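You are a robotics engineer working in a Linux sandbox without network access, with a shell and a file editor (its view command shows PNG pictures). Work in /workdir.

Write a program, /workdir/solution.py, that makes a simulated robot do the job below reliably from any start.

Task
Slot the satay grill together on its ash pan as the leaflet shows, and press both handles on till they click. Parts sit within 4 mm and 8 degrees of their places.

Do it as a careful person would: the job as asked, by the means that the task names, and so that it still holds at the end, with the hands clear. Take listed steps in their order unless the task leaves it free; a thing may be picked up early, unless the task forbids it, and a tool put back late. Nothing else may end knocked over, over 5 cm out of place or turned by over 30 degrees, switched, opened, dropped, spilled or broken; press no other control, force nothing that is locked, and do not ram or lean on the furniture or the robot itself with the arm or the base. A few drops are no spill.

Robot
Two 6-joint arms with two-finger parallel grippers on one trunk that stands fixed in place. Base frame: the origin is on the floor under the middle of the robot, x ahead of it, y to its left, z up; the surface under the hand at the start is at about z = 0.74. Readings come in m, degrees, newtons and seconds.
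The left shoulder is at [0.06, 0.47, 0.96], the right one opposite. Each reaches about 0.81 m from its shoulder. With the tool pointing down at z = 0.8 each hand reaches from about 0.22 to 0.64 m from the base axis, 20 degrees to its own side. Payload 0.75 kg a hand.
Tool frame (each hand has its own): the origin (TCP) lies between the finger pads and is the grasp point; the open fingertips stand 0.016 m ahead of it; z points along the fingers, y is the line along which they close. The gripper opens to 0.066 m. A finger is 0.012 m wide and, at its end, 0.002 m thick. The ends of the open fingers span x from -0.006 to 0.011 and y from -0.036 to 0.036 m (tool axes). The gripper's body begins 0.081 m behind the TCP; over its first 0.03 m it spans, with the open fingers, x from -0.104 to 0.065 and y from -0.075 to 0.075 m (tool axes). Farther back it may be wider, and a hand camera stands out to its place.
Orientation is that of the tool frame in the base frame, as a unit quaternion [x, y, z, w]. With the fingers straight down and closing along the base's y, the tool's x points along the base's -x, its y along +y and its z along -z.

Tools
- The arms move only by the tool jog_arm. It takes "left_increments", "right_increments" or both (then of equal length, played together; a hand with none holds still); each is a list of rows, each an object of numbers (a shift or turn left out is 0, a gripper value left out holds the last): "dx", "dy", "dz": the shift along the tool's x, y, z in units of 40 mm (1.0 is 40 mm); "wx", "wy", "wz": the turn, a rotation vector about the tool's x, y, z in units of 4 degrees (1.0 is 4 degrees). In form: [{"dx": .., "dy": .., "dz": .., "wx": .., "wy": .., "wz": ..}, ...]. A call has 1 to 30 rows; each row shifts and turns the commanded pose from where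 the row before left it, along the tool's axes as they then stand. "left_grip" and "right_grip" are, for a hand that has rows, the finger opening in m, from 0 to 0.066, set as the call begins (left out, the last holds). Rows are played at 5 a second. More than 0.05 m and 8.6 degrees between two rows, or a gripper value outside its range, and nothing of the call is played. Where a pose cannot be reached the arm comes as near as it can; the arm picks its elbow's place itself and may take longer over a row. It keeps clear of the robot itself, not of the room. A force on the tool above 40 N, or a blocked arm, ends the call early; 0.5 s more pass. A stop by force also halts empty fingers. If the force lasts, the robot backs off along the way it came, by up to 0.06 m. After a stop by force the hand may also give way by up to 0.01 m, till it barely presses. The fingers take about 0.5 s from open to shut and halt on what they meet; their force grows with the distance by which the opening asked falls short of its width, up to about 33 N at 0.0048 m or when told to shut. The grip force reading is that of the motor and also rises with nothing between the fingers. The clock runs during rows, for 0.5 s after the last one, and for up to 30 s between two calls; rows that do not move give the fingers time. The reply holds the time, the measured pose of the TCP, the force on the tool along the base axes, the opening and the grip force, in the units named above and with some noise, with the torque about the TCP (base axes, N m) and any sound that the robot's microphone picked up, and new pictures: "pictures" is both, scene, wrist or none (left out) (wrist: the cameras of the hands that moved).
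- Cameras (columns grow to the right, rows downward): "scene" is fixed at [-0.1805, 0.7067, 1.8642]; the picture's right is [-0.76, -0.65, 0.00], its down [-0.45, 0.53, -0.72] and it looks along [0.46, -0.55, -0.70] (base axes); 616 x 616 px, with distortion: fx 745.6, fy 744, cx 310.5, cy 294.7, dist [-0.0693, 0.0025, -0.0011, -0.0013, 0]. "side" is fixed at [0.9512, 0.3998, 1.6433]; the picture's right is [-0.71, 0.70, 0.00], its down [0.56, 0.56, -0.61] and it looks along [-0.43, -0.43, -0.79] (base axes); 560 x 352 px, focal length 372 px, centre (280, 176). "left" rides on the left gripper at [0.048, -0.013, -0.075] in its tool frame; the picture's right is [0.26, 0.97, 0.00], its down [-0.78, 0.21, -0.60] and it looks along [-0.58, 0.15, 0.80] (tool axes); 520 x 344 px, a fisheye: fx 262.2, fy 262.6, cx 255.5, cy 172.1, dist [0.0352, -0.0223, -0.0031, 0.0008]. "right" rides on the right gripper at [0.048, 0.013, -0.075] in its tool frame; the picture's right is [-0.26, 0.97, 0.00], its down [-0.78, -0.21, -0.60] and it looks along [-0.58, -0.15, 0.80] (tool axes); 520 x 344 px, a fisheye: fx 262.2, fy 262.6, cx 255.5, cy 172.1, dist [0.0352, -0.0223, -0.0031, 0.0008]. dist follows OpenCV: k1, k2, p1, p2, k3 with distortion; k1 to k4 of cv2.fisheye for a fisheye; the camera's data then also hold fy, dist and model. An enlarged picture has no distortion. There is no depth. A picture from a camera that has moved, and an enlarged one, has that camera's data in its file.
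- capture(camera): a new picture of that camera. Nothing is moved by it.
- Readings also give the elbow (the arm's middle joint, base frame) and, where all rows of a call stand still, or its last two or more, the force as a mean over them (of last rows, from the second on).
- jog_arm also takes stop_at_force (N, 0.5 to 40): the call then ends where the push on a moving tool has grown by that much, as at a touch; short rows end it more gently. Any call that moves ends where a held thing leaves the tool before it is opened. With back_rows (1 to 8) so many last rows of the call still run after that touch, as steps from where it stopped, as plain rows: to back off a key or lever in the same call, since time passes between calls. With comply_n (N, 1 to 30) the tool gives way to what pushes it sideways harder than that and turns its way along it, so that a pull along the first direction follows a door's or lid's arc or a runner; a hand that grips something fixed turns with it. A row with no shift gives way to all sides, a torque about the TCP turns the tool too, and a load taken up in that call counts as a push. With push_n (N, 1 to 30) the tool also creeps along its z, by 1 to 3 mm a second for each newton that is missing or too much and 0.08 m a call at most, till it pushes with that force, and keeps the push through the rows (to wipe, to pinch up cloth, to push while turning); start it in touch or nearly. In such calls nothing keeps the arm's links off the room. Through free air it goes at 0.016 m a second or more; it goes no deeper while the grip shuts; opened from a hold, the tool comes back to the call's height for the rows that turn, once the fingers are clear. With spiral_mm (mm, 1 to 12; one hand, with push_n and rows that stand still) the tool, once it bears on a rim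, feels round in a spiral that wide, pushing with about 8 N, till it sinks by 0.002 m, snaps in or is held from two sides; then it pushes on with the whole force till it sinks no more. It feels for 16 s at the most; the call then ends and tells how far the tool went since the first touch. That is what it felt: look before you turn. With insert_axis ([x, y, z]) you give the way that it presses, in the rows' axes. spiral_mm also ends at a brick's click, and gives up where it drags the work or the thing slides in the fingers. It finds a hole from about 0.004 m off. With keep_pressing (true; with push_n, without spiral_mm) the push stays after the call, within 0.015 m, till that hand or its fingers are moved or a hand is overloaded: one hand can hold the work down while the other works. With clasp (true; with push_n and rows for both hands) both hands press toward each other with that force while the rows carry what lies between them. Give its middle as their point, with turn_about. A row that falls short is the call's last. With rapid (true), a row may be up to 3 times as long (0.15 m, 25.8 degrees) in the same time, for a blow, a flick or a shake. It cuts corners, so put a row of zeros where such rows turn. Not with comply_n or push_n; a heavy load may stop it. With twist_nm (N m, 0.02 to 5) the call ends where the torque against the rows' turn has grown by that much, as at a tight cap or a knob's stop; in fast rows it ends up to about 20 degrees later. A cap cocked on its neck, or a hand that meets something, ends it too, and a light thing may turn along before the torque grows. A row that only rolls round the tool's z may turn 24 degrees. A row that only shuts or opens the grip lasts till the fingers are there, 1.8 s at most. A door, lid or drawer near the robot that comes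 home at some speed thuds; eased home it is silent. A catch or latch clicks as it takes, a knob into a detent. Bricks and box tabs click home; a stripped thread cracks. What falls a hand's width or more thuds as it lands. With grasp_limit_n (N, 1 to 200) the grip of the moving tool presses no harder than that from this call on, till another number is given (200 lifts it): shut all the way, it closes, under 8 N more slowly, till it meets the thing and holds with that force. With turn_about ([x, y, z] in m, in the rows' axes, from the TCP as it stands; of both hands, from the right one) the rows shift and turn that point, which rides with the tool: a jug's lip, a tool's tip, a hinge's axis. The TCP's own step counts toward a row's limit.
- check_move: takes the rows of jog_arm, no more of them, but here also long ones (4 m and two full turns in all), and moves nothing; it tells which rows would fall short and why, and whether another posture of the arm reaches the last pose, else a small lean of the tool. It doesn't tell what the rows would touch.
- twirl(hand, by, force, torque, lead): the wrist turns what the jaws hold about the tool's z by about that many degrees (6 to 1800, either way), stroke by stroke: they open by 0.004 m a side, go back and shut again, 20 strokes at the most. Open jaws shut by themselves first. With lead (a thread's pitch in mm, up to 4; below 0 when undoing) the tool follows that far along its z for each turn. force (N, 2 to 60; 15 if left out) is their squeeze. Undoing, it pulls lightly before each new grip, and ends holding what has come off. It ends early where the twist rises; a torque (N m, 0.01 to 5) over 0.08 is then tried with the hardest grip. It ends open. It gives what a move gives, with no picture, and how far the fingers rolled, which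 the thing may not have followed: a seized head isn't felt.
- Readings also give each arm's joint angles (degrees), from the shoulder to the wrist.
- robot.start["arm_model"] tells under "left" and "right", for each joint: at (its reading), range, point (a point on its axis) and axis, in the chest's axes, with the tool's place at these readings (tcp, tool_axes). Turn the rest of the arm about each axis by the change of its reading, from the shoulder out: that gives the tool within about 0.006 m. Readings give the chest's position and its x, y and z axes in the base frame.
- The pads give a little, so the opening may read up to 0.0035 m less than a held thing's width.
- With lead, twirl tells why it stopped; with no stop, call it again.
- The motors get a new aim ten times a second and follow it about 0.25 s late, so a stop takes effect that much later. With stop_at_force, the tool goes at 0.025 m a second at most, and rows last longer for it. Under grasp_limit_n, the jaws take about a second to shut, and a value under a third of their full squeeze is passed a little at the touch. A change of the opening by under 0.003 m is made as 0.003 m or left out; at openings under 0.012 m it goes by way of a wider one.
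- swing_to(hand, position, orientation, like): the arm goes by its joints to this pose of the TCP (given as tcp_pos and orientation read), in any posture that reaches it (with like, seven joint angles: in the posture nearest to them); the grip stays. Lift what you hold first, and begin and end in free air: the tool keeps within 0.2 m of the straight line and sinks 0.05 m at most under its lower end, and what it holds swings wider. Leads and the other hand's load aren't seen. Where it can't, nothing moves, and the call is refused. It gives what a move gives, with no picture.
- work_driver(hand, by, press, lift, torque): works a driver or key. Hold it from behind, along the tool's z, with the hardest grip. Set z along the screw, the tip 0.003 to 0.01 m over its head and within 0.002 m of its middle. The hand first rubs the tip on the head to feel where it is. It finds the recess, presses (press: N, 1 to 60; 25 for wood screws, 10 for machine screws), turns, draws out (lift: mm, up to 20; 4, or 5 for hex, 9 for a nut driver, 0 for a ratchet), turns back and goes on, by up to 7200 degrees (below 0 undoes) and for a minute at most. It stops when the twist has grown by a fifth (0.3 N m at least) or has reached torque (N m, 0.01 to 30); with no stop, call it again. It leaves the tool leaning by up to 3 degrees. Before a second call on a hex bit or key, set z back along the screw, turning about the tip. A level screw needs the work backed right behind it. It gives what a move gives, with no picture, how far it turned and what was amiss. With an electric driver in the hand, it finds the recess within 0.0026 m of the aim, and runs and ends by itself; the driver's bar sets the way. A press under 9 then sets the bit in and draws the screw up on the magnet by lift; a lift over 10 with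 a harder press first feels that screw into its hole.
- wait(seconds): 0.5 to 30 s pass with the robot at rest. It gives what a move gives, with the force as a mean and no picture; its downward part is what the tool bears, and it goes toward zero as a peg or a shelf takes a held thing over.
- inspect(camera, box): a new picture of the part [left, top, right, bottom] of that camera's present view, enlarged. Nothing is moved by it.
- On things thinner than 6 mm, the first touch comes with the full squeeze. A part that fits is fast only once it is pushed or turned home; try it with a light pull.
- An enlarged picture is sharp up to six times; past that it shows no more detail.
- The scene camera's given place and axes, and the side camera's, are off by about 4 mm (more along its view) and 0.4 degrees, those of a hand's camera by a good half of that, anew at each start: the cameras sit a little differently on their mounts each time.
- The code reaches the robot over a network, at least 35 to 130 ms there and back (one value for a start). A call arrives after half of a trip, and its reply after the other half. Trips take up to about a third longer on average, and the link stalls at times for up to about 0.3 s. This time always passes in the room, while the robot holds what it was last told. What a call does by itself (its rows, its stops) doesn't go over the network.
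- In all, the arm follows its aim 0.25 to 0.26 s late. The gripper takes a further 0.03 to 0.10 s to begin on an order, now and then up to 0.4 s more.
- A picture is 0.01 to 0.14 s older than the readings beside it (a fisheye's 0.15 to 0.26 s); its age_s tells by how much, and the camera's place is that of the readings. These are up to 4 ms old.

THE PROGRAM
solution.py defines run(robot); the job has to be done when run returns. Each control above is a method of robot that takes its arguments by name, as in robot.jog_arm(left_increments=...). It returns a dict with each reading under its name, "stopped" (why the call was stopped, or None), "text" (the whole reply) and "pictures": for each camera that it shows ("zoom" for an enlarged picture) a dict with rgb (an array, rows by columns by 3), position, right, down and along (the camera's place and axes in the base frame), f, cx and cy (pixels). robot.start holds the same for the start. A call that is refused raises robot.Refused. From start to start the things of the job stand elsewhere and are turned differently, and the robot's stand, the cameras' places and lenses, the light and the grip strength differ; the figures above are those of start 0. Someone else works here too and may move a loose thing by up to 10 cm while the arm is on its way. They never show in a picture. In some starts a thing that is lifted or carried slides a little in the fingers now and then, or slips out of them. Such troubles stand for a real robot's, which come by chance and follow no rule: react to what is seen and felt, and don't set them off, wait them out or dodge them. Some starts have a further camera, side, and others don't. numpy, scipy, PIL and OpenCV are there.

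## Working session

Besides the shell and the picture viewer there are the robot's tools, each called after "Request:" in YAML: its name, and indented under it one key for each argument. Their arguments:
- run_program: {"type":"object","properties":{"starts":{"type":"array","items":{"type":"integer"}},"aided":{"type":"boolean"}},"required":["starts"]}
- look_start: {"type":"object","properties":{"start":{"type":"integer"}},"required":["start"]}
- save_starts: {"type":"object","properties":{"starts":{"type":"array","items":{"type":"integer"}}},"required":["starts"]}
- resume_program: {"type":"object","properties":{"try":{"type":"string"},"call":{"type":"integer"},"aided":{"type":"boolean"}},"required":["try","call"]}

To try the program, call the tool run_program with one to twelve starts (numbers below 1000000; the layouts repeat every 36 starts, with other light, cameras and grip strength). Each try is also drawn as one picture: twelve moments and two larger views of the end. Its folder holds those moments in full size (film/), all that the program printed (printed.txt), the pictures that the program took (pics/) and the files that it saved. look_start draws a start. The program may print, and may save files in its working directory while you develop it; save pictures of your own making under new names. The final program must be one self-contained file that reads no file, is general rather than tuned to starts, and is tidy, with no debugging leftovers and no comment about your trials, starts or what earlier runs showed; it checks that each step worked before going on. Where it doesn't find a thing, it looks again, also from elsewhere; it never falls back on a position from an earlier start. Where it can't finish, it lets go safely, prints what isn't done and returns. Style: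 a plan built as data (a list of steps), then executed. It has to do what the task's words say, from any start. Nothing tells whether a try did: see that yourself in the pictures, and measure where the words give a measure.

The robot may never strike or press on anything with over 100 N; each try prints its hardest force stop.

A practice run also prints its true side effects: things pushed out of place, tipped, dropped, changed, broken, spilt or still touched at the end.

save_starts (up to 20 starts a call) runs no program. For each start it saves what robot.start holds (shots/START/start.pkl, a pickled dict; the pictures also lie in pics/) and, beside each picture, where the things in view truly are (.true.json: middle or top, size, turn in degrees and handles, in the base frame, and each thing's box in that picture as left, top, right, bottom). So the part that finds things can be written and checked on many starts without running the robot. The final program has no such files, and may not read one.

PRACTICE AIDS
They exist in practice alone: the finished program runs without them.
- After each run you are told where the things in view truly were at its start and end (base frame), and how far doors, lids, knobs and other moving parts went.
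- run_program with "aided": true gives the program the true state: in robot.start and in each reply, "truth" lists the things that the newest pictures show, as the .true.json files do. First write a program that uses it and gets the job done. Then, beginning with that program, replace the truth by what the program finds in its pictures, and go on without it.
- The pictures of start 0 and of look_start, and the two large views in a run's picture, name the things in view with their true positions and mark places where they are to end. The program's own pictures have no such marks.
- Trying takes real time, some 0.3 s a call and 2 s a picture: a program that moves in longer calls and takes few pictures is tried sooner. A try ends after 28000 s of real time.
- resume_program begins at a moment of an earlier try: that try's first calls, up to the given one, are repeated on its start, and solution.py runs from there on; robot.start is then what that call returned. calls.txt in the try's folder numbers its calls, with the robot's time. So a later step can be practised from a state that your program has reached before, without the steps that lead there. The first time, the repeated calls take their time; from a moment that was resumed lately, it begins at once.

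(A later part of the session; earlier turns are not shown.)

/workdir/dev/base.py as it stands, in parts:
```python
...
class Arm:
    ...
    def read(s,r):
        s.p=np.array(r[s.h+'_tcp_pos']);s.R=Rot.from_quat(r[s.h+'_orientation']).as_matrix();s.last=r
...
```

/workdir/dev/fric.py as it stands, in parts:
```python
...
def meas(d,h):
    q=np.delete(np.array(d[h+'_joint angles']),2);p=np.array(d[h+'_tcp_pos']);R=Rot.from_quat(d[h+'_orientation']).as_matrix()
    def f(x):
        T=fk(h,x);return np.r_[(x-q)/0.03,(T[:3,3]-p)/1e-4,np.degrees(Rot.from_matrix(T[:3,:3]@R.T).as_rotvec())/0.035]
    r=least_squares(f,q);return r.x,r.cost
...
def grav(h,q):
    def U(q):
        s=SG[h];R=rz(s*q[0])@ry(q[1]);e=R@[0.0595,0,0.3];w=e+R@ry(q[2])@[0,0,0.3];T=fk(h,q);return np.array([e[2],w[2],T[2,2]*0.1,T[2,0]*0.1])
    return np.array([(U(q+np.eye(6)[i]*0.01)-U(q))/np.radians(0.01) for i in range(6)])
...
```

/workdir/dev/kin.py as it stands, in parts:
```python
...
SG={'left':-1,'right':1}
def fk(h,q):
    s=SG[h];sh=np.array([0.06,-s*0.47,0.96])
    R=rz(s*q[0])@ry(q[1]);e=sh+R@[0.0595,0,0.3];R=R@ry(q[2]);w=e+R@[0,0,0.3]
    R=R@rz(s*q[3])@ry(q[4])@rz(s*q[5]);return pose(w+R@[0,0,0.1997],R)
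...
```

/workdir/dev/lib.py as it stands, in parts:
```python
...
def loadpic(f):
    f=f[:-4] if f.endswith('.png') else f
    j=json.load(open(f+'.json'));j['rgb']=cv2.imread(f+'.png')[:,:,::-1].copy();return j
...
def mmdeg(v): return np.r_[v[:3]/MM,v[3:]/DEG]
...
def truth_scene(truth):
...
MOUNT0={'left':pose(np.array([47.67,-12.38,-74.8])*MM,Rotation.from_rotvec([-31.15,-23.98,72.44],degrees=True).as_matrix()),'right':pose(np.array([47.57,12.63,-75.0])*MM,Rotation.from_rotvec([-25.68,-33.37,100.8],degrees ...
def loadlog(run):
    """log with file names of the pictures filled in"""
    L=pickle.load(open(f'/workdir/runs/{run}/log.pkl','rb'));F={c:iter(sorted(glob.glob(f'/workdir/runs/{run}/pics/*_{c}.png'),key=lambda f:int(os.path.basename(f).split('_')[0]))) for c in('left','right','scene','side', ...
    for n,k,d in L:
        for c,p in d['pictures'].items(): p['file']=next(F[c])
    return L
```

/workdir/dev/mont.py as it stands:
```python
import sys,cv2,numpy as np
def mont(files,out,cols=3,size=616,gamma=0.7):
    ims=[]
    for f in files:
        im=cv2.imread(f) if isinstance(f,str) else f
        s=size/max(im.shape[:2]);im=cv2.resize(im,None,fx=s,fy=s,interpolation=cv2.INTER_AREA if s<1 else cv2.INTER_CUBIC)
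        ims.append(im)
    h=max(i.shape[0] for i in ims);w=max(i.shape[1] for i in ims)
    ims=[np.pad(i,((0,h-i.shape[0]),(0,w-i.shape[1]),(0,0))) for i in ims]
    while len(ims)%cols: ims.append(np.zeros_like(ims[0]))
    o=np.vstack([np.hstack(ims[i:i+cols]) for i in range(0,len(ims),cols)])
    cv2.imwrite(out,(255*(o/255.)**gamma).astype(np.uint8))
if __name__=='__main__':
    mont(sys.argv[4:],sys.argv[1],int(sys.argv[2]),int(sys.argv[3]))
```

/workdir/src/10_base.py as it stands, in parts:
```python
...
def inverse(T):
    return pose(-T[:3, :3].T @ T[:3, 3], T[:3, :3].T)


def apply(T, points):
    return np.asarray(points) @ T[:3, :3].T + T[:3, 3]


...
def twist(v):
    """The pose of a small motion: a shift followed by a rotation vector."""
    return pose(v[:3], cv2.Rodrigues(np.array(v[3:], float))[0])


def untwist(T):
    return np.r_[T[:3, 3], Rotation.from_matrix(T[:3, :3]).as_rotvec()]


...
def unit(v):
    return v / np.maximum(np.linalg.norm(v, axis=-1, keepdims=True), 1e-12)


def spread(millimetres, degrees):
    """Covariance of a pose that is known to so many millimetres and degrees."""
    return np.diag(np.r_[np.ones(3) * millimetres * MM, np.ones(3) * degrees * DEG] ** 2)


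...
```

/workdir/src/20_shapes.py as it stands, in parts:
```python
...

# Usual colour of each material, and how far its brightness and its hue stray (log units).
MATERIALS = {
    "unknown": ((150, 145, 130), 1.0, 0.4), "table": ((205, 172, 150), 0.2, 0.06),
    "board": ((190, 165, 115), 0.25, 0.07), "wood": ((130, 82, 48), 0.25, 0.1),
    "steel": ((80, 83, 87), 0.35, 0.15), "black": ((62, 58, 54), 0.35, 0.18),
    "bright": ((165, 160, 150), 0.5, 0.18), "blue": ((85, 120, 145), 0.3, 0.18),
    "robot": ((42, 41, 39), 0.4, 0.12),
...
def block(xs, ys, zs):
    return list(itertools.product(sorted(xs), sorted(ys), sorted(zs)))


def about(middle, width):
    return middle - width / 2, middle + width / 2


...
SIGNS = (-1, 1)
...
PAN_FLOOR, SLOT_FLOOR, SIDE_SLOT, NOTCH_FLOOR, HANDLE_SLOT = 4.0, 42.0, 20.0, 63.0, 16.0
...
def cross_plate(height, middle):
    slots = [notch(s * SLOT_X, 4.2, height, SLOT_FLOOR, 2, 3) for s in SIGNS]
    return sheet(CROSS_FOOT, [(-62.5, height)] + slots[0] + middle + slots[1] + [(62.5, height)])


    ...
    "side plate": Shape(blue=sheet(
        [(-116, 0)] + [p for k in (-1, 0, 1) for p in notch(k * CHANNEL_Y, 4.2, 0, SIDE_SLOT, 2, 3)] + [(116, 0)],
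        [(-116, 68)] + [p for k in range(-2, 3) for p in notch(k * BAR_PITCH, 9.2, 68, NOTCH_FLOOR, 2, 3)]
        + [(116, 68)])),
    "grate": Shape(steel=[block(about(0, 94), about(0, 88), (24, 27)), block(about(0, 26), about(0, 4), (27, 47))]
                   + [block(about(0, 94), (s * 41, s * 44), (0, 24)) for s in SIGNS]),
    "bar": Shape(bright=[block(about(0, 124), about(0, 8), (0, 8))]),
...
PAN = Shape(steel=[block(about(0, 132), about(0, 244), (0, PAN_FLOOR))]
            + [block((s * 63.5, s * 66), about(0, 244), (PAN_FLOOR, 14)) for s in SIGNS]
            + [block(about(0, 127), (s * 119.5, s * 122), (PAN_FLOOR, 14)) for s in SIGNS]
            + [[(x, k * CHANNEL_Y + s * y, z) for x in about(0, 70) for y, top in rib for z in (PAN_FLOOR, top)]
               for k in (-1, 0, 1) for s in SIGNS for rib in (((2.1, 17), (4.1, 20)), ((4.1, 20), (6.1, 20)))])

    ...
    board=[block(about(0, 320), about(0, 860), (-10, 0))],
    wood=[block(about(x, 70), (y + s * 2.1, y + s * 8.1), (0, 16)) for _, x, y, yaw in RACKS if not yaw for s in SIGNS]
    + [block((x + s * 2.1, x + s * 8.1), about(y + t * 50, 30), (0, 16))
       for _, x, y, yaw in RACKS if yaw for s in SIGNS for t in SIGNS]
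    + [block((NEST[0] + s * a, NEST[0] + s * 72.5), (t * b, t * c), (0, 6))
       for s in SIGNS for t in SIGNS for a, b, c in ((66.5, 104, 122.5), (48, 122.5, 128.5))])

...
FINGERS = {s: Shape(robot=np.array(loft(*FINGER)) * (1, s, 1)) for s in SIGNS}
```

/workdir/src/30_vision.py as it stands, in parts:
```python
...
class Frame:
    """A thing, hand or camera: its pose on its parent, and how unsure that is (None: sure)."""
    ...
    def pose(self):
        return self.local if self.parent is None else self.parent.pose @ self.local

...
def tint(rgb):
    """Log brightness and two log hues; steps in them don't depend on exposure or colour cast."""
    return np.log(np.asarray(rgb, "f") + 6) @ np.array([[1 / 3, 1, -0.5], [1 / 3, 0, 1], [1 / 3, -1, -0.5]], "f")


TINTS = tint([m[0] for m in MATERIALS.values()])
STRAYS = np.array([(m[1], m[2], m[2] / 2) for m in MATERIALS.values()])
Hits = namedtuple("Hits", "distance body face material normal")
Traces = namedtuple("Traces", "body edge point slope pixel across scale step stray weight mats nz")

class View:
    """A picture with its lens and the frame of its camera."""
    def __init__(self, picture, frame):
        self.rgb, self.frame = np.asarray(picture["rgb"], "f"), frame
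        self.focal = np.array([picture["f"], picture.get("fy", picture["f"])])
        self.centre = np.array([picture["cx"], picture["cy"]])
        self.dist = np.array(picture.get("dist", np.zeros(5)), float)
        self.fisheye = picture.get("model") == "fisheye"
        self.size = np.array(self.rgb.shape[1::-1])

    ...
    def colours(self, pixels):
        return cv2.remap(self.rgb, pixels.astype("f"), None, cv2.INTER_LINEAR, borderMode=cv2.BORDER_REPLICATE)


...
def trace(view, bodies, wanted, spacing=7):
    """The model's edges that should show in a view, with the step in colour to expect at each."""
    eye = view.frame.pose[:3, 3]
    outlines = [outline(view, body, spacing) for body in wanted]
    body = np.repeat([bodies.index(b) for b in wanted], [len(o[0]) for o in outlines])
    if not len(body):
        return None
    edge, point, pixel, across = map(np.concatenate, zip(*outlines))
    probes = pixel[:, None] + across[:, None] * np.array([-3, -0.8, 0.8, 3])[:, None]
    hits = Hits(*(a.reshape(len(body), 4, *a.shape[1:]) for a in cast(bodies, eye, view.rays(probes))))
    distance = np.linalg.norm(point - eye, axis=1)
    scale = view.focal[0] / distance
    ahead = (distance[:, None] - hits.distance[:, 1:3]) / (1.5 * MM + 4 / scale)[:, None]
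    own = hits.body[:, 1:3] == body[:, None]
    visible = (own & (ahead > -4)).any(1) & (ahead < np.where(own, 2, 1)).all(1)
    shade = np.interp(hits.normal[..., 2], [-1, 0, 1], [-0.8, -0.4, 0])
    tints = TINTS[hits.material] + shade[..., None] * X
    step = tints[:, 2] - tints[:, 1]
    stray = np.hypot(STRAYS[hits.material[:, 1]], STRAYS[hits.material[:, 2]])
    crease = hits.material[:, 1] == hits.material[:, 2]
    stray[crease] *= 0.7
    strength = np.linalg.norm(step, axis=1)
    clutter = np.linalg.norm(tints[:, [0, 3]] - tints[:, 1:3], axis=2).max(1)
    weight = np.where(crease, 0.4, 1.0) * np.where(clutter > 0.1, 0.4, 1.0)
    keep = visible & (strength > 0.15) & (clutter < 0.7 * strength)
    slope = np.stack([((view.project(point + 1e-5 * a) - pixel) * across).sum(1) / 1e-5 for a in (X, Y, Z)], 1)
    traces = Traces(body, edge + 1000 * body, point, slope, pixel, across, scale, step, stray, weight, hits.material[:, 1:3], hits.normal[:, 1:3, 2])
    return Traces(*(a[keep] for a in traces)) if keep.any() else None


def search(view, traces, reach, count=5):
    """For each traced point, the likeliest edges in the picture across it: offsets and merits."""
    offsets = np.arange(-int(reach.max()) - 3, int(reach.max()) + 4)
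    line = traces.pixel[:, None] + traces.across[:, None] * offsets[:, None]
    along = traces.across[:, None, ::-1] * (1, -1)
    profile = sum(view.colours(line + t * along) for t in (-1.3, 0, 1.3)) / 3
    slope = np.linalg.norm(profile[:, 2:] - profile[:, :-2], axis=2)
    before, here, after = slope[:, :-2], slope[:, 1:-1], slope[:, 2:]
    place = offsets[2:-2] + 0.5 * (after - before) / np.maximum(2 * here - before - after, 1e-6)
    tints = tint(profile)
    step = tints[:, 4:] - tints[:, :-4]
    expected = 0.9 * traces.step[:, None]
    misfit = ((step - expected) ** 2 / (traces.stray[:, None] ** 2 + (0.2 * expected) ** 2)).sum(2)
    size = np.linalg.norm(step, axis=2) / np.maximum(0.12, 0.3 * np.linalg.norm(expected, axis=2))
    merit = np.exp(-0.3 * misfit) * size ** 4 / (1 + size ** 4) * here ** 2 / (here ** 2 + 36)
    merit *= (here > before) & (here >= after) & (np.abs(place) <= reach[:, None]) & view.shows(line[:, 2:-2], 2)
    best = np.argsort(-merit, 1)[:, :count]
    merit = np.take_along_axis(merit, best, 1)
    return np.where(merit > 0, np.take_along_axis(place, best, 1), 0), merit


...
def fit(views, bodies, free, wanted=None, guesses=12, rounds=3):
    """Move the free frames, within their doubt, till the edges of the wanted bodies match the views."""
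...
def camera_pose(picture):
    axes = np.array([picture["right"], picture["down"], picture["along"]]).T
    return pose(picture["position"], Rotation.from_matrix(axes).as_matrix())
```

```bash
cd /workdir/dev; python3 - <<'EOF'
import re
s=open('../src/30_vision.py').read()
s=s.replace('"body edge point slope pixel across scale step stray weight")','"body edge point slope pixel across scale step stray weight mats nz")').replace("step, stray, weight)\n","step, stray, weight, hits.material[:, 1:3], hits.normal[:, 1:3, 2])\n")
open('../src/30_vision.py','w').write(s)
EOF
cat > dims.py <<'EOF'
from lib import *
from collections import defaultdict
from scipy.optimize import least_squares
def allviews():
    for run,st in(('004_start5',5),('004_start8',8),('004_start17',17),('003_start3',3),('005_start5',5)):
        L=loadlog(run);B=truth_scene(json.load(open(f'../shots/{st}/pics/000_scene.true.json'))['things'])
        for i,(n,k,d) in enumerate(L):
            for c,p in d['pictures'].items():
                h=k['camera'] if c=='zoom' else c
                if run[:3]=='005' and (c!='zoom' or i>40): continue
                pic=loadpic(p['file'])
                if h in HANDS:
                    hand=Frame(camera_pose(pic)@inverse(MOUNT0[h]),doubt=spread(6,2.5));v=View(pic,Frame(MOUNT0[h],hand))
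                    F=[Frame(pose((0,s*0.033,0)),hand,FINGERS[s],traced=False) for s in SIGNS]
                else: hand=Frame(camera_pose(pic),doubt=spread(6,0.5));v=View(pic,hand);F=[]
                T0=hand.local;fit([v],B+F,[hand],B[:8],guesses=30,rounds=5)
                if v.seen>15 and v.match>0.3: yield run,i,h,c,v,hand,B,F,T0
if __name__=='__main__':
  keys={};blocks=[];col=[];ms=[]
  for run,i,h,c,v,hand,B,F,T0 in allviews():
    G=[b for b in B if b.kind=='grate'];ms.append(v.match)
    t=trace(v,B+F,B[:1]+B[2:8]+G,4);t2=t._replace(stray=t.stray*1.5);o,m=search(v,t2,3+1.5*MM*t.scale);j=(m*np.exp(-0.5*(o/(2+MM*t.scale[:,None]))**2)).argmax(1);r=np.arange(len(j));o=o[r,j];m=m[r,j]
    ok=(m>0.02)&(np.abs(o)<1.5);q=t.pixel+t.across*np.where(ok,o,0)[:,None]
    st=tint(v.colours((q+2*t.across)[None])[0])-tint(v.colours((q-2*t.across)[None])[0])
    col.append(np.c_[t.mats,t.nz,st])
    T=hand.pose;J=np.c_[t.slope@T[:3,:3],np.cross(t.point-T[:3,3],t.slope)@T[:3,:3]];E=[]
    for n in r:
        b=B[t.body[n]];P=b.pose;l=apply(inverse(P),t.point[n])/MM;sl=t.slope[n]@P[:3,:3]*MM;e={};kind=b.kind
        vals=[np.unique(np.abs(b.shape.corners[...,a]/MM).round(3)) for a in range(3)] if n==0 or t.body[n]!=t.body[n-1] else vals
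        k=np.linalg.norm(b.shape.point/MM-l,axis=1).argmin();dirn=unit(b.shape.step[k]);on=[abs(dirn[a])<1e-3 and np.abs(dirn).max()>0.99 for a in range(3)]
        if kind=='board' and b.shape.piece[k]>0:
            pc=b.shape.piece[k]
            if pc<7: kind='rackC';l=l-[*RACKS[(pc-1)//2][1:3],0]
            elif pc<15: kind='rackS';l=l-[*RACKS[3+(pc-7)//4][1:3],0]
            else: kind='nest';l=l-[15,0,0]
        if kind=='pan' and b.shape.piece[k]>4:
            kind='rib';c0=np.round(l[1]/CHANNEL_Y);l[1]-=c0*CHANNEL_Y;e[('chan','y',CHANNEL_Y)]=sl[1]*c0
        for a in range(3):
            if on[a] and not(a==2 and abs(l[a])<0.01): e[(kind,'xyz'[a],round(abs(l[a]),1))]=sl[a]*np.sign(l[a])
        ty=('H' if h in HANDS else 'S')+('z' if c=='zoom' else '')
        e[('~bias',ty,0)]=np.sign(st[n,0])*min(1,abs(st[n,0])/0.5)
        if h in HANDS:
            e[('~cx',ty,0)]=t.across[n,0];e[('~cy',ty,0)]=t.across[n,1];e[('~f%',ty,0)]=t.across[n]@(t.pixel[n]-v.centre)/100
        E.append({keys.setdefault(k,len(keys)):x for k,x in e.items()})
    blocks.append((J,E,o,np.minimum(m/0.2,1)*t.weight/(1+(0.2*MM*t.scale)**2),t.scale))
  n=len(keys);x=np.zeros(n);BB=[]
  for J,E,o,w,sc in blocks:
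    D=np.zeros((len(J),n),'f')
    for a,e in enumerate(E): D[a,list(e)]=list(e.values())
    BB.append([J,D,o,w,np.zeros(6),sc])
  for s in np.geomspace(2,0.5,12):
    H=np.eye(n)*3;g=np.zeros(n);S=[]
    for J,D,o,w,y,sc in BB:
        W=w/(1+((o-J@y-D@x)/s/np.maximum(1,sc*MM/2))**2)**2;A=np.linalg.inv((J.T*W)@J+np.eye(6)*100);C=(J.T*W)@D;gj=J.T@(W*o);H+=(D.T*W)@D-C.T@A@C;g+=D.T@(W*o)-C.T@A@gj;S.append((A,C,gj))
    x=np.linalg.solve(H,g)
    for b,(A,C,gj) in zip(BB,S): b[4]=A@(gj-C@x)
  sd=np.sqrt(np.diag(np.linalg.inv(H)));last=None
  for k in sorted(keys):
    if sd[keys[k]]>0.35: continue
    if k[0]!=last: print('\n'+k[0],end=': ');last=k[0]
    print(f'{k[1]}{k[2]:g}>{k[2]+x[keys[k]]:.2f}',end=' ')
  col=np.vstack(col)[::3];M=len(MATERIALS);m=col[:,:2].astype(int)
  def f(x):
    T=x[:3*M].reshape(M,3);sh=np.interp(col[:,2:4],[-1,0,1],[-0.8,x[-1],0]);return np.r_[(0.9*(T[m[:,1]]-T[m[:,0]]+(sh[:,1]-sh[:,0])[:,None]*X)-col[:,4:]).ravel(),100*(T[2]-TINTS[2])]
  r=least_squares(f,np.r_[TINTS.ravel(),-0.4],loss='soft_l1',f_scale=0.2);T=r.x[:-1].reshape(M,3);res=r.fun[:-3].reshape(-1,3)
  print('\nshade',r.x[-1],'match',np.mean(ms))
  for k,name in enumerate(MATERIALS): print(name,(np.exp(T[k]@np.linalg.inv([[1/3,1,-.5],[1/3,0,1],[1/3,-1,-.5]]))-6).round(),res[(m==k).any(1)&(m==2).any(1)].std(0),res[(m==k).any(1)].std(0))
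EOF
time python3 dims.py 2>&1 | grep -v -i warn
```

```text
  ret = _var(a, axis=axis, dtype=dtype, out=out, ddof=ddof,
  arrmean = um.true_divide(arrmean, div, out=arrmean,
  ret = um.true_divide(

board: x160>159.74 y430>429.63 z10>11.09 
chan: y100>99.96 
dividing plate: x44.9>45.00 x49.1>48.98 x62.5>62.44 y1.5>1.53 z42>41.96 z59>59.27 z62>61.98 
end plate: x18>17.96 x44.9>44.95 x49.1>49.04 x62.5>62.31 y1.5>1.53 z2.5>2.51 z42>41.91 z73>73.31 z76>75.87 z101>100.82 z104>103.86 
grate: x13>13.74 x47>47.00 y2>2.01 y41>41.19 y44>44.09 z24>22.82 z27>25.09 z47>46.71 
nest: x48>47.98 x66.5>67.37 x72.5>73.10 y104>103.89 y122.5>123.33 y128.5>129.01 z6>5.15 
pan: x63.5>63.03 x66>65.84 y119.5>119.06 y122>121.83 z14>16.36 
rackC: x35>35.11 y2.1>2.31 y8.1>10.07 z16>14.61 
rackS: x2.1>3.86 x8.1>9.99 y35>35.93 y65>68.02 z16>15.89 
rib: x35>37.93 y2.1>1.96 y6.1>6.05 z17>16.87 z20>19.75 
side plate: x2.1>2.00 x4.6>4.49 x31.4>31.47 x40.6>40.50 x67.4>67.50 x76.6>76.50 x97.9>98.01 x102.1>102.01 x116>116.04 y1.5>1.53 z3>2.37 z63>62.92 z65>65.34 z68>67.90 
~bias: H0>-0.24 Hz0>-0.17 S0>-0.09 Sz0>-0.06 
~cx: H0>-0.28 Hz0>-0.49 
~cy: H0>-0.58 Hz0>-0.35 
~f%: H0>-0.11 Hz0>-0.17 
shade -0.34870429056853186 match 0.6093394059745196
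unknown [372. 403. 342.] [nan nan nan] [0.51 0.16 0.05]
table [187. 165. 130.] [0.24 0.08 0.02] [0.44 0.14 0.06]
board [190. 165. 115.] [0.5  0.16 0.03] [0.5  0.16 0.03]
wood [129.  94.  59.] [0.49 0.21 0.03] [0.56 0.21 0.04]
steel [102. 101.  88.] [0.64 0.13 0.02] [0.61 0.15 0.02]
black [77. 64. 45.] [0.56 0.23 0.04] [0.64 0.23 0.04]
bright [220. 192. 139.] [0.52 0.22 0.03] [0.55 0.25 0.03]
blue [122. 135. 125.] [0.37 0.16 0.02] [0.46 0.2  0.06]
robot [44. 43. 40.] [nan nan nan] [nan nan nan]
real	1m28.004s
user	1m23.670s
sys	0m3.538s
```

```bash
cd /workdir/dev; python3 - <<'EOF'
s=open('../src/20_shapes.py').read()
for a,b in [("4.2, height, SLOT_FLOOR, 2, 3","4, height, SLOT_FLOOR, 2.5, 2.5"),("4.2, 0, SIDE_SLOT, 2, 3","4, 0, SIDE_SLOT, 2.5, 2.5"),("9.2, 68, NOTCH_FLOOR, 2, 3","9, 68, NOTCH_FLOOR, 2.5, 2.5"),
("(24, 27)), block(about(0, 26), about(0, 4), (27, 47))","(22, 25)), block(about(0, 28), about(0, 4), (25, 47))"),("s * 44), (0, 24)","s * 44), (0, 22)"),("63.5","63"),("PAN_FLOOR, 14","PAN_FLOOR, 16"),("about(0, 127), (s * 119.5","about(0, 126), (s * 119"),
("for x in about(0, 70)","for x in about(0, 76)"),("((2.1, 17), (4.1, 20)), ((4.1, 20), (6.1, 20))","((2, 17), (4, 20)), ((4, 20), (6, 20))"),("(y + s * 2.1, y + s * 8.1), (0, 16)","(y + s * 2, y + s * 10), (0, 14)"),("(x + s * 2.1, x + s * 8.1), about(y + t * 50, 30)","(x + s * 2, x + s * 10), about(y + t * 52, 32)"),
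("s * 72.5), (t * b, t * c), (0, 6)","s * 73), (t * b, t * c), (0, 5)"),("((66.5, 104, 122.5), (48, 122.5, 128.5))","((67, 104, 123), (48, 123, 129))")]:
    assert a in s,a;s=s.replace(a,b)
open('../src/20_shapes.py','w').write(s)
s=open('../src/30_vision.py').read()
s=s.replace('picture["cy"]])','picture["cy"]]) - 0.5').replace("    expected = 0.9 *","    place += 0.2 * np.clip(step[..., 0] / 0.5, -1, 1)\n    expected = 0.9 *")
open('../src/30_vision.py','w').write(s)
s=open('dims.py').read()
s=s.replace("stray=t.stray*1.5","stray=t.stray*3").replace("col.append(np.c_[t.mats,t.nz,st])","col.append(np.c_[t.mats,t.nz,st][ok&(t.weight>0.3)])").replace("q+2*t.across","q+2.5*t.across").replace("q-2*t.across","q-2.5*t.across")
s+='''  pickle.dump(col,open('/tmp/col.pkl','wb'));N=list(MATERIALS)
  col=np.vstack([col,np.c_[col[:,[1,0,3,2]],-col[:,4:]]]);key=col[:,:2]*2+(col[:,2:4]>0.5)
  for a,b in np.unique(key,axis=0):
    c=col[(key==(a,b)).all(1),4:]
    if a<b and len(c)>250: print(N[int(a//2)],'VT'[int(a%2)],'>',N[int(b//2)],'VT'[int(b%2)],len(c),np.median(c,0),c.std(0))
'''
open('dims.py','w').write(s)
EOF
python3 -W ignore dims.py
```

```text
board: x160>159.73 y430>429.64 z10>11.03 
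chan: y100>99.98 
dividing plate: x45>45.01 x49>48.98 x62.5>62.44 y1.5>1.54 z42>41.95 z59.5>59.44 z62>61.99 
end plate: x18>17.95 x45>44.96 x49>49.04 x62.5>62.30 y1.5>1.53 z2.5>2.56 z42>41.88 z73.5>73.44 z76>75.87 z101>100.83 z104>103.86 
grate: x14>13.82 x47>46.96 y2>1.96 y41>41.12 y44>44.07 z22>22.04 z25>25.07 z47>46.65 
nest: x48>47.94 x67>67.38 x73>73.12 y104>103.89 y123>123.38 y129>129.04 z5>5.13 
pan: x63>63.04 x66>65.87 y119>119.09 y122>121.84 z16>16.40 
rackC: x35>35.12 y2>2.04 y10>10.16 z14>14.18 
rackS: x2>4.01 x10>10.03 y36>35.96 y68>68.05 z16>15.99 
rib: x38>38.05 y2>1.96 y6>6.07 z17>16.80 z20>19.75 
side plate: x2>2.00 x4.5>4.50 x31.5>31.49 x40.5>40.50 x67.5>67.51 x76.5>76.51 x98>98.00 x102>102.00 x116>116.04 y1.5>1.53 z2.5>2.32 z63>62.94 z65.5>65.43 z68>67.92 
~bias: H0>-0.03 Hz0>0.04 S0>0.12 Sz0>0.14 
~cx: H0>0.04 Hz0>-0.01 
~cy: H0>-0.08 Hz0>0.07 
~f%: H0>-0.09 Hz0>-0.16 
shade -0.4609545271621637 match 0.665223993204349
unknown [333. 357. 306.] [nan nan nan] [0.47 0.17 0.06]
table [187. 164. 131.] [0.22 0.07 0.02] [0.43 0.14 0.06]
board [190. 165. 115.] [0.48 0.15 0.03] [0.48 0.15 0.03]
wood [127.  89.  55.] [0.37 0.19 0.03] [0.51 0.21 0.04]
steel [ 98. 101.  92.] [0.65 0.13 0.02] [0.6  0.17 0.02]
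black [76. 63. 45.] [0.51 0.22 0.04] [0.58 0.23 0.04]
bright [222. 194. 142.] [0.52 0.23 0.03] [0.52 0.26 0.03]
blue [125. 144. 140.] [0.35 0.15 0.02] [0.47 0.19 0.07]
robot [   288. 119063.     -6.] [nan nan nan] [nan nan nan]
table T > board V 1087 [-0.52  0.22  0.05] [0.2  0.08 0.01]
table T > board T 10388 [0.04 0.11 0.07] [0.21 0.06 0.01]
table T > steel T 378 [-0.65 -0.32  0.01] [0.21 0.08 0.01]
table T > black V 1521 [-1.94  0.36 -0.05] [0.27 0.17 0.04]
table T > black T 442 [-1.79  0.21 -0.06] [0.43 0.21 0.04]
table T > blue V 1010 [-0.38 -0.36  0.01] [0.76 0.22 0.15]
table T > blue T 1142 [-0.55 -0.57  0.05] [0.59 0.19 0.1 ]
board V > board T 1091 [ 0.67 -0.11  0.02] [0.21 0.09 0.02]
board T > wood V 5159 [-0.78  0.39 -0.03] [0.39 0.16 0.03]
board T > wood T 2186 [-0.47  0.15 -0.07] [0.28 0.15 0.02]
board T > steel V 6310 [-0.6  -0.25 -0.04] [0.43 0.11 0.02]
board T > steel T 9593 [-0.52 -0.46 -0.05] [0.66 0.07 0.02]
board T > black V 4656 [-1.28  0.04 -0.01] [0.5  0.16 0.03]
board T > black T 1912 [-0.69 -0.32 -0.06] [0.5  0.11 0.02]
board T > bright V 1193 [-0.36  0.04  0.  ] [0.46 0.09 0.02]
board T > bright T 871 [ 0.36 -0.37 -0.05] [0.52 0.07 0.01]
board T > blue V 4078 [-0.54 -0.49 -0.01] [0.37 0.13 0.02]
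board T > blue T 1468 [-0.04 -0.73 -0.01] [0.29 0.11 0.02]
wood V > wood T 2551 [ 0.2  -0.17 -0.04] [0.47 0.18 0.03]
wood V > black V 264 [-0.28 -0.32  0.  ] [0.59 0.21 0.05]
wood V > blue V 436 [ 0.86 -0.77  0.03] [0.66 0.22 0.04]
wood T > steel V 937 [-0.44 -0.52 -0.01] [0.33 0.21 0.03]
wood T > steel T 439 [ 0.16 -0.65  0.02] [0.36 0.12 0.03]
wood T > black V 2074 [-0.4  -0.29  0.01] [0.61 0.15 0.04]
wood T > bright V 672 [ 0.7  -0.17  0.04] [0.43 0.18 0.04]
wood T > blue V 883 [-0.06 -0.63  0.05] [0.4  0.2  0.02]
steel V > steel T 11550 [ 0.55 -0.02 -0.01] [0.46 0.19 0.02]
black V > black T 1771 [ 0.38 -0.27 -0.02] [0.51 0.13 0.03]
black V > bright V 1292 [0.74 0.05 0.02] [0.4  0.15 0.03]
black V > bright T 299 [ 1.44 -0.23  0.  ] [0.5  0.14 0.03]
bright V > bright T 1002 [ 0.65 -0.39 -0.04] [0.41 0.1  0.02]
blue V > blue T 1513 [ 0.36 -0.11  0.  ] [0.2  0.17 0.02]
```

```bash
cd /workdir/dev; python3 - <<'EOF'
s=open('../src/20_shapes.py').read()
a=s.index('# Usual colour');b=s.index('FACES =')
s=s[:a]+'''# How each material looks beside the board's top, as log brightness and two log hues:
# on upright faces, on faces that look up, and how far these stray.
MATERIALS = {
    "unknown": ((0.0, -0.25, -0.03), (0.0, -0.25, -0.03), (0.9, 0.3, 0.08)),
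    "table": ((-0.6, 0.1, -0.04), (0.0, -0.12, -0.07), (0.2, 0.08, 0.02)),
    "board": ((-0.6, 0.11, -0.02), (0.0, 0.0, 0.0), (0.25, 0.08, 0.02)),
    "wood": ((-0.9, 0.42, -0.03), (-0.6, 0.25, -0.07), (0.3, 0.18, 0.03)),
    "steel": ((-1.1, -0.33, -0.04), (-0.7, -0.48, -0.05), (0.45, 0.13, 0.03)),
    "black": ((-1.5, 0.0, -0.02), (-1.0, -0.32, -0.06), (0.45, 0.2, 0.04)),
    "bright": ((-0.35, 0.0, 0.0), (0.2, -0.4, -0.05), (0.5, 0.13, 0.03)),
    "blue": ((-0.65, -0.62, 0.0), (-0.35, -0.8, -0.01), (0.35, 0.18, 0.04)),
    "robot": ((-1.4, -0.35, -0.05), (-1.2, -0.42, -0.05), (0.4, 0.15, 0.03)),
}
'''+s[b:]
s=s.replace("(x + s * 2, x + s * 10), about(y + t * 52","(x + s * 4, x + s * 10), about(y + t * 52")
open('../src/20_shapes.py','w').write(s)
s=open('../src/30_vision.py').read()
a=s.index('TINTS =');b=s.index('Hits =')
s=s[:a]+'UPRIGHT, LEVEL, STRAYS = np.array(list(MATERIALS.values())).transpose(1, 0, 2)\n'+s[b:]
a=s.index('    shade = np.interp');b=s.index('    step = tints[:, 2]')
s=s[:a]+'    tints = UPRIGHT[hits.material] + np.maximum(hits.normal[..., 2:], 0) * (LEVEL - UPRIGHT)[hits.material]\n'+s[b:]
s=s.replace("place += 0.2 * np.clip(step[..., 0] / 0.5, -1, 1)","place += 0.2 * np.clip(step[..., 0], -1.5, 1.5)")
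open('../src/30_vision.py','w').write(s)
EOF
cat > t2.py <<'EOF'
from lib import *
import kin,fric
out={}
for run in('004_start5','004_start8','004_start17'):
  L=loadlog(run);B=truth_scene(L[0][2]['truth']);qp={h:fric.meas(L[0][2],h)[0] for h in HANDS}
  for i,(n,k,d) in enumerate(L):
    if n!='jog_arm' or not d['pictures']: continue
    h=list(d['pictures'])[0];p=loadpic(d['pictures'][h]['file']);z=loadpic(L[i+1][2]['pictures']['zoom']['file'])
    T0=camera_pose(p)@inverse(MOUNT0[h]);hand=Frame(T0,doubt=spread(6,2.5));cam=Frame(MOUNT0[h],hand)
    F=[Frame(pose((0,s*0.033,0)),hand,FINGERS[s]) for s in SIGNS];v=View(p,cam)
    fit([v],B+F,[hand],B[:8],guesses=40,rounds=4);T1=hand.local;hand.doubt=spread(3,1);fit([v,View(z,cam)],B+F,[hand],B[:8])
    q=fric.meas(d,h)[0];out.setdefault((run,h),[]).append((q,q-qp[h],T0,hand.local,hand.doubt,v.match,T1));qp[h]=q
pickle.dump(out,open('/tmp/cal.pkl','wb'))
for k,o in out.items():
    print(k,np.min([a[5] for a in o]).round(2),np.std([mmdeg(untwist(inverse(a[3])@a[6])) for a in o],0),'cam vs fk',*[f([mmdeg(untwist(inverse(kin.fk(k[1],a[0]))@a[2])) for a in o],0) for f in(np.mean,np.std)])
EOF
python3 t2.py
cat > t3.py <<'EOF'
from lib import *
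import kin,fric
out=pickle.load(open('/tmp/cal.pkl','rb'))
def jac(h,q): 
    T=inverse(kin.fk(h,q));return np.array([untwist(T@kin.fk(h,q+e*0.01))/0.01 for e in np.eye(6)]).T
U=np.diag([MM]*3+[DEG]*3)
def cols(h,q,dq):
    J=jac(h,q);G=fric.grav(h,q);T=kin.fk(h,q);S=pose((0.06,-kin.SG[h]*0.47,0.96));P=pose(T[:3,3])
    g=np.array([0,G[1,1],G[2,1],G[3,2]*10,G[4,2]*10,G[5,3]*10])
    ad=lambda S:np.array([untwist(inverse(T)@S@twist(e*1e-3)@inverse(S)@T)/1e-3 for e in U]).T
    return dict(off=J,tool=U,sag=(J*g)[:,1:],back=J*np.sign(dq),gback=(J*np.tanh(g*10))[:,3:],base=ad(S),world=ad(P),scale=J*(q-[30,20,80,0,60,0])/57,sin=J*np.sin(q*DEG),cos=J*np.cos(q*DEG))
for names in(['off'],['off','tool'],['off','tool','sag'],['off','tool','sag','back'],['off','tool','sag','gback'],['off','tool','sag','base'],['off','tool','sag','world'],['off','tool','sag','scale'],['off','tool','sag','sin','cos']):
  print(names)
  for k,o in list(out.items())[::2 if len(names)>3 else 1][:6 if len(names)>2 else 1]:
    A=[];y=[];W=[]
    for q,dq,T0,T,C,m,_ in o:
        c=cols(k[1],q,dq);A.append(np.hstack([c[n] for n in names]));y.append(untwist(inverse(kin.fk(k[1],q))@T));W.append(np.linalg.inv(np.linalg.cholesky(C+spread(0.5,0.1))))
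    WA=np.vstack([w@a for w,a in zip(W,A)]);x=np.linalg.solve(WA.T@WA+np.eye(WA.shape[1])*0.05,WA.T@np.hstack([w@a for w,a in zip(W,y)]))
    print('  ',k[0][9:],k[1][0],np.std([mmdeg(b-a@x) for a,b in zip(A,y)],0),(x if len(names)<4 else x[17:]).round(1))
EOF
python3 t3.py
```

```text
('004_start5', 'left') 0.74 [0.57 0.44 0.77 0.1  0.2  0.09] cam vs fk [-0.36 -0.55  0.25  0.   -0.06  0.01] [0.52 0.73 0.22 0.06 0.04 0.04]
('004_start5', 'right') 0.65 [0.98 2.42 0.92 0.27 0.16 0.12] cam vs fk [ 0.28 -0.12 -0.25  0.04 -0.03  0.01] [0.27 0.26 0.15 0.05 0.05 0.03]
('004_start8', 'left') 0.61 [0.66 0.49 0.69 0.11 0.22 0.11] cam vs fk [-0.27  0.   -0.11 -0.01 -0.04 -0.05] [0.84 0.57 0.36 0.03 0.05 0.03]
('004_start8', 'right') 0.58 [0.87 1.11 1.01 0.23 0.19 0.16] cam vs fk [ 0.04 -0.28 -0.1  -0.02 -0.05  0.02] [0.36 0.31 0.18 0.04 0.03 0.03]
('004_start17', 'left') 0.72 [0.51 0.45 0.81 0.12 0.2  0.08] cam vs fk [ 0.29 -0.    0.27 -0.01 -0.   -0.03] [0.69 0.97 0.27 0.05 0.03 0.04]
('004_start17', 'right') 0.66 [1.09 1.32 1.3  0.25 0.26 0.15] cam vs fk [-0.07  0.16 -0.23 -0.02  0.01  0.04] [0.36 0.31 0.18 0.05 0.05 0.03]
['off']
   5 l [1.38 1.4  0.65 0.2  0.22 0.29] [ 0.7 -0.   0.1 -0.2 -1.7  1. ]
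['off', 'tool']
   5 l [1.34 1.24 0.87 0.17 0.19 0.22] [ 0.7 -0.4  0.3 -0.2 -1.6  0.5 -0.1 -0.5  3.   0.1  0.  -0.5]
['off', 'tool', 'sag']
   5 l [1.15 1.2  0.78 0.18 0.2  0.15] [ 0.7 -1.  -0.1 -0.2 -1.6  0.5 -0.2 -0.5  3.8  0.1  0.1 -0.5 -1.  -1.7 -0.4 -0.3  0. ]
   5 r [1.07 0.89 1.02 0.18 0.28 0.07] [ 1.8 -0.3  1.  -4.1 -2.1  0.9 -0.6  3.5 -0.6  0.  -0.2  0.9 -0.3  1.4  0.1  0.   0. ]
   8 l [0.99 0.75 0.56 0.15 0.21 0.1 ] [-0.2  0.9 -0.4 -0.4  1.4 -1.1  2.  -0.3 -0.9 -0.1 -0.2  1.1  0.6  1.5  0.3  0.1 -0. ]
   8 r [0.36 0.53 0.64 0.1  0.11 0.05] [ 0.3  0.2  0.  -0.9 -0.  -1.6  0.3 -0.4 -2.2 -0.  -0.1 -1.6 -0.1  0.6  0.1 -0.  -0. ]
   17 l [1.54 1.13 0.86 0.3  0.27 0.11] [ 1.9  1.7 -1.6 -5.8  0.8  1.5  0.5 -0.3 -1.   0.1 -0.2 -1.5  1.4 -1.9  0.3  0.1 -0.1]
   17 r [0.93 1.01 0.9  0.19 0.22 0.12] [-1.3  0.3 -0.   2.6  1.6 -0.1 -2.   0.3  1.1 -0.  -0.2 -0.1  0.1  1.2  0.1  0.1 -0. ]
['off', 'tool', 'sag', 'back']
   5 l [1.15 1.21 0.75 0.18 0.2  0.15] [ 0. -0. -0.  0.  0. -0.]
   8 l [0.99 0.71 0.53 0.15 0.2  0.1 ] [-0.  0.  0.  0.  0.  0.]
   17 l [1.54 1.03 0.87 0.3  0.26 0.12] [-0. -0. -0. -0.  0. -0.]
['off', 'tool', 'sag', 'gback']
   5 l [1.15 1.19 0.78 0.18 0.2  0.15] [-0.  -0.   0.1]
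   8 l [0.99 0.75 0.55 0.15 0.21 0.09] [ 0.   0.  -0.1]
   17 l [1.54 1.14 0.86 0.3  0.27 0.11] [-0.1 -0.  -0. ]
['off', 'tool', 'sag', 'base']
   5 l [0.31 0.5  0.23 0.09 0.07 0.08] [-7.8 -2.5 -0.7 -0.1  0.2  0. ]
   8 l [0.4  0.49 0.27 0.09 0.09 0.07] [ 4.4 -0.5  1.4 -0.  -0.2 -0. ]
   17 l [0.46 0.47 0.38 0.1  0.11 0.09] [ 3.4 -4.1  0.3  0.4 -0.4 -0.9]
['off', 'tool', 'sag', 'world']
   5 l [0.33 0.51 0.29 0.09 0.07 0.07] [-7.9 -2.4 -1.6 -0.   0.2 -0. ]
   8 l [0.36 0.51 0.41 0.09 0.09 0.07] [ 4.3 -0.6  1.5  0.1 -0.2 -0.1]
   17 l [0.41 0.44 0.73 0.09 0.1  0.09] [ 3.  -4.4  1.7  0.5 -0.6 -0.3]
['off', 'tool', 'sag', 'scale']
   5 l [1.03 1.18 0.64 0.18 0.2  0.17] [ 0.4 -0.2 -0.1 -0.1  0.  -0. ]
   8 l [0.8  0.76 0.5  0.14 0.2  0.12] [-0.3  0.1  0.3  0.1  0.3 -0. ]
   17 l [1.07 0.85 0.99 0.27 0.25 0.15] [-0.4 -1.5  0.4 -0.1  0.7 -0. ]
['off', 'tool', 'sag', 'sin', 'cos']
   5 l [1.   1.17 0.57 0.18 0.2  0.17] [ 0.4 -0.  -0.8 -0.1  0.3 -0.  -0.   1.   0.1  0.   0.3  0. ]
   8 l [0.8  0.76 0.45 0.13 0.2  0.12] [-0.3 -0.5  0.4  0.1 -0.2 -0.   0.2 -0.9 -0.3 -0.1 -0.5 -0. ]
   17 l [0.97 0.74 0.98 0.27 0.25 0.14] [-0.6 -2.5  0.8 -0.5 -1.  -0.   0.1 -1.2 -0.5 -0.4 -1.7 -0.1]
```

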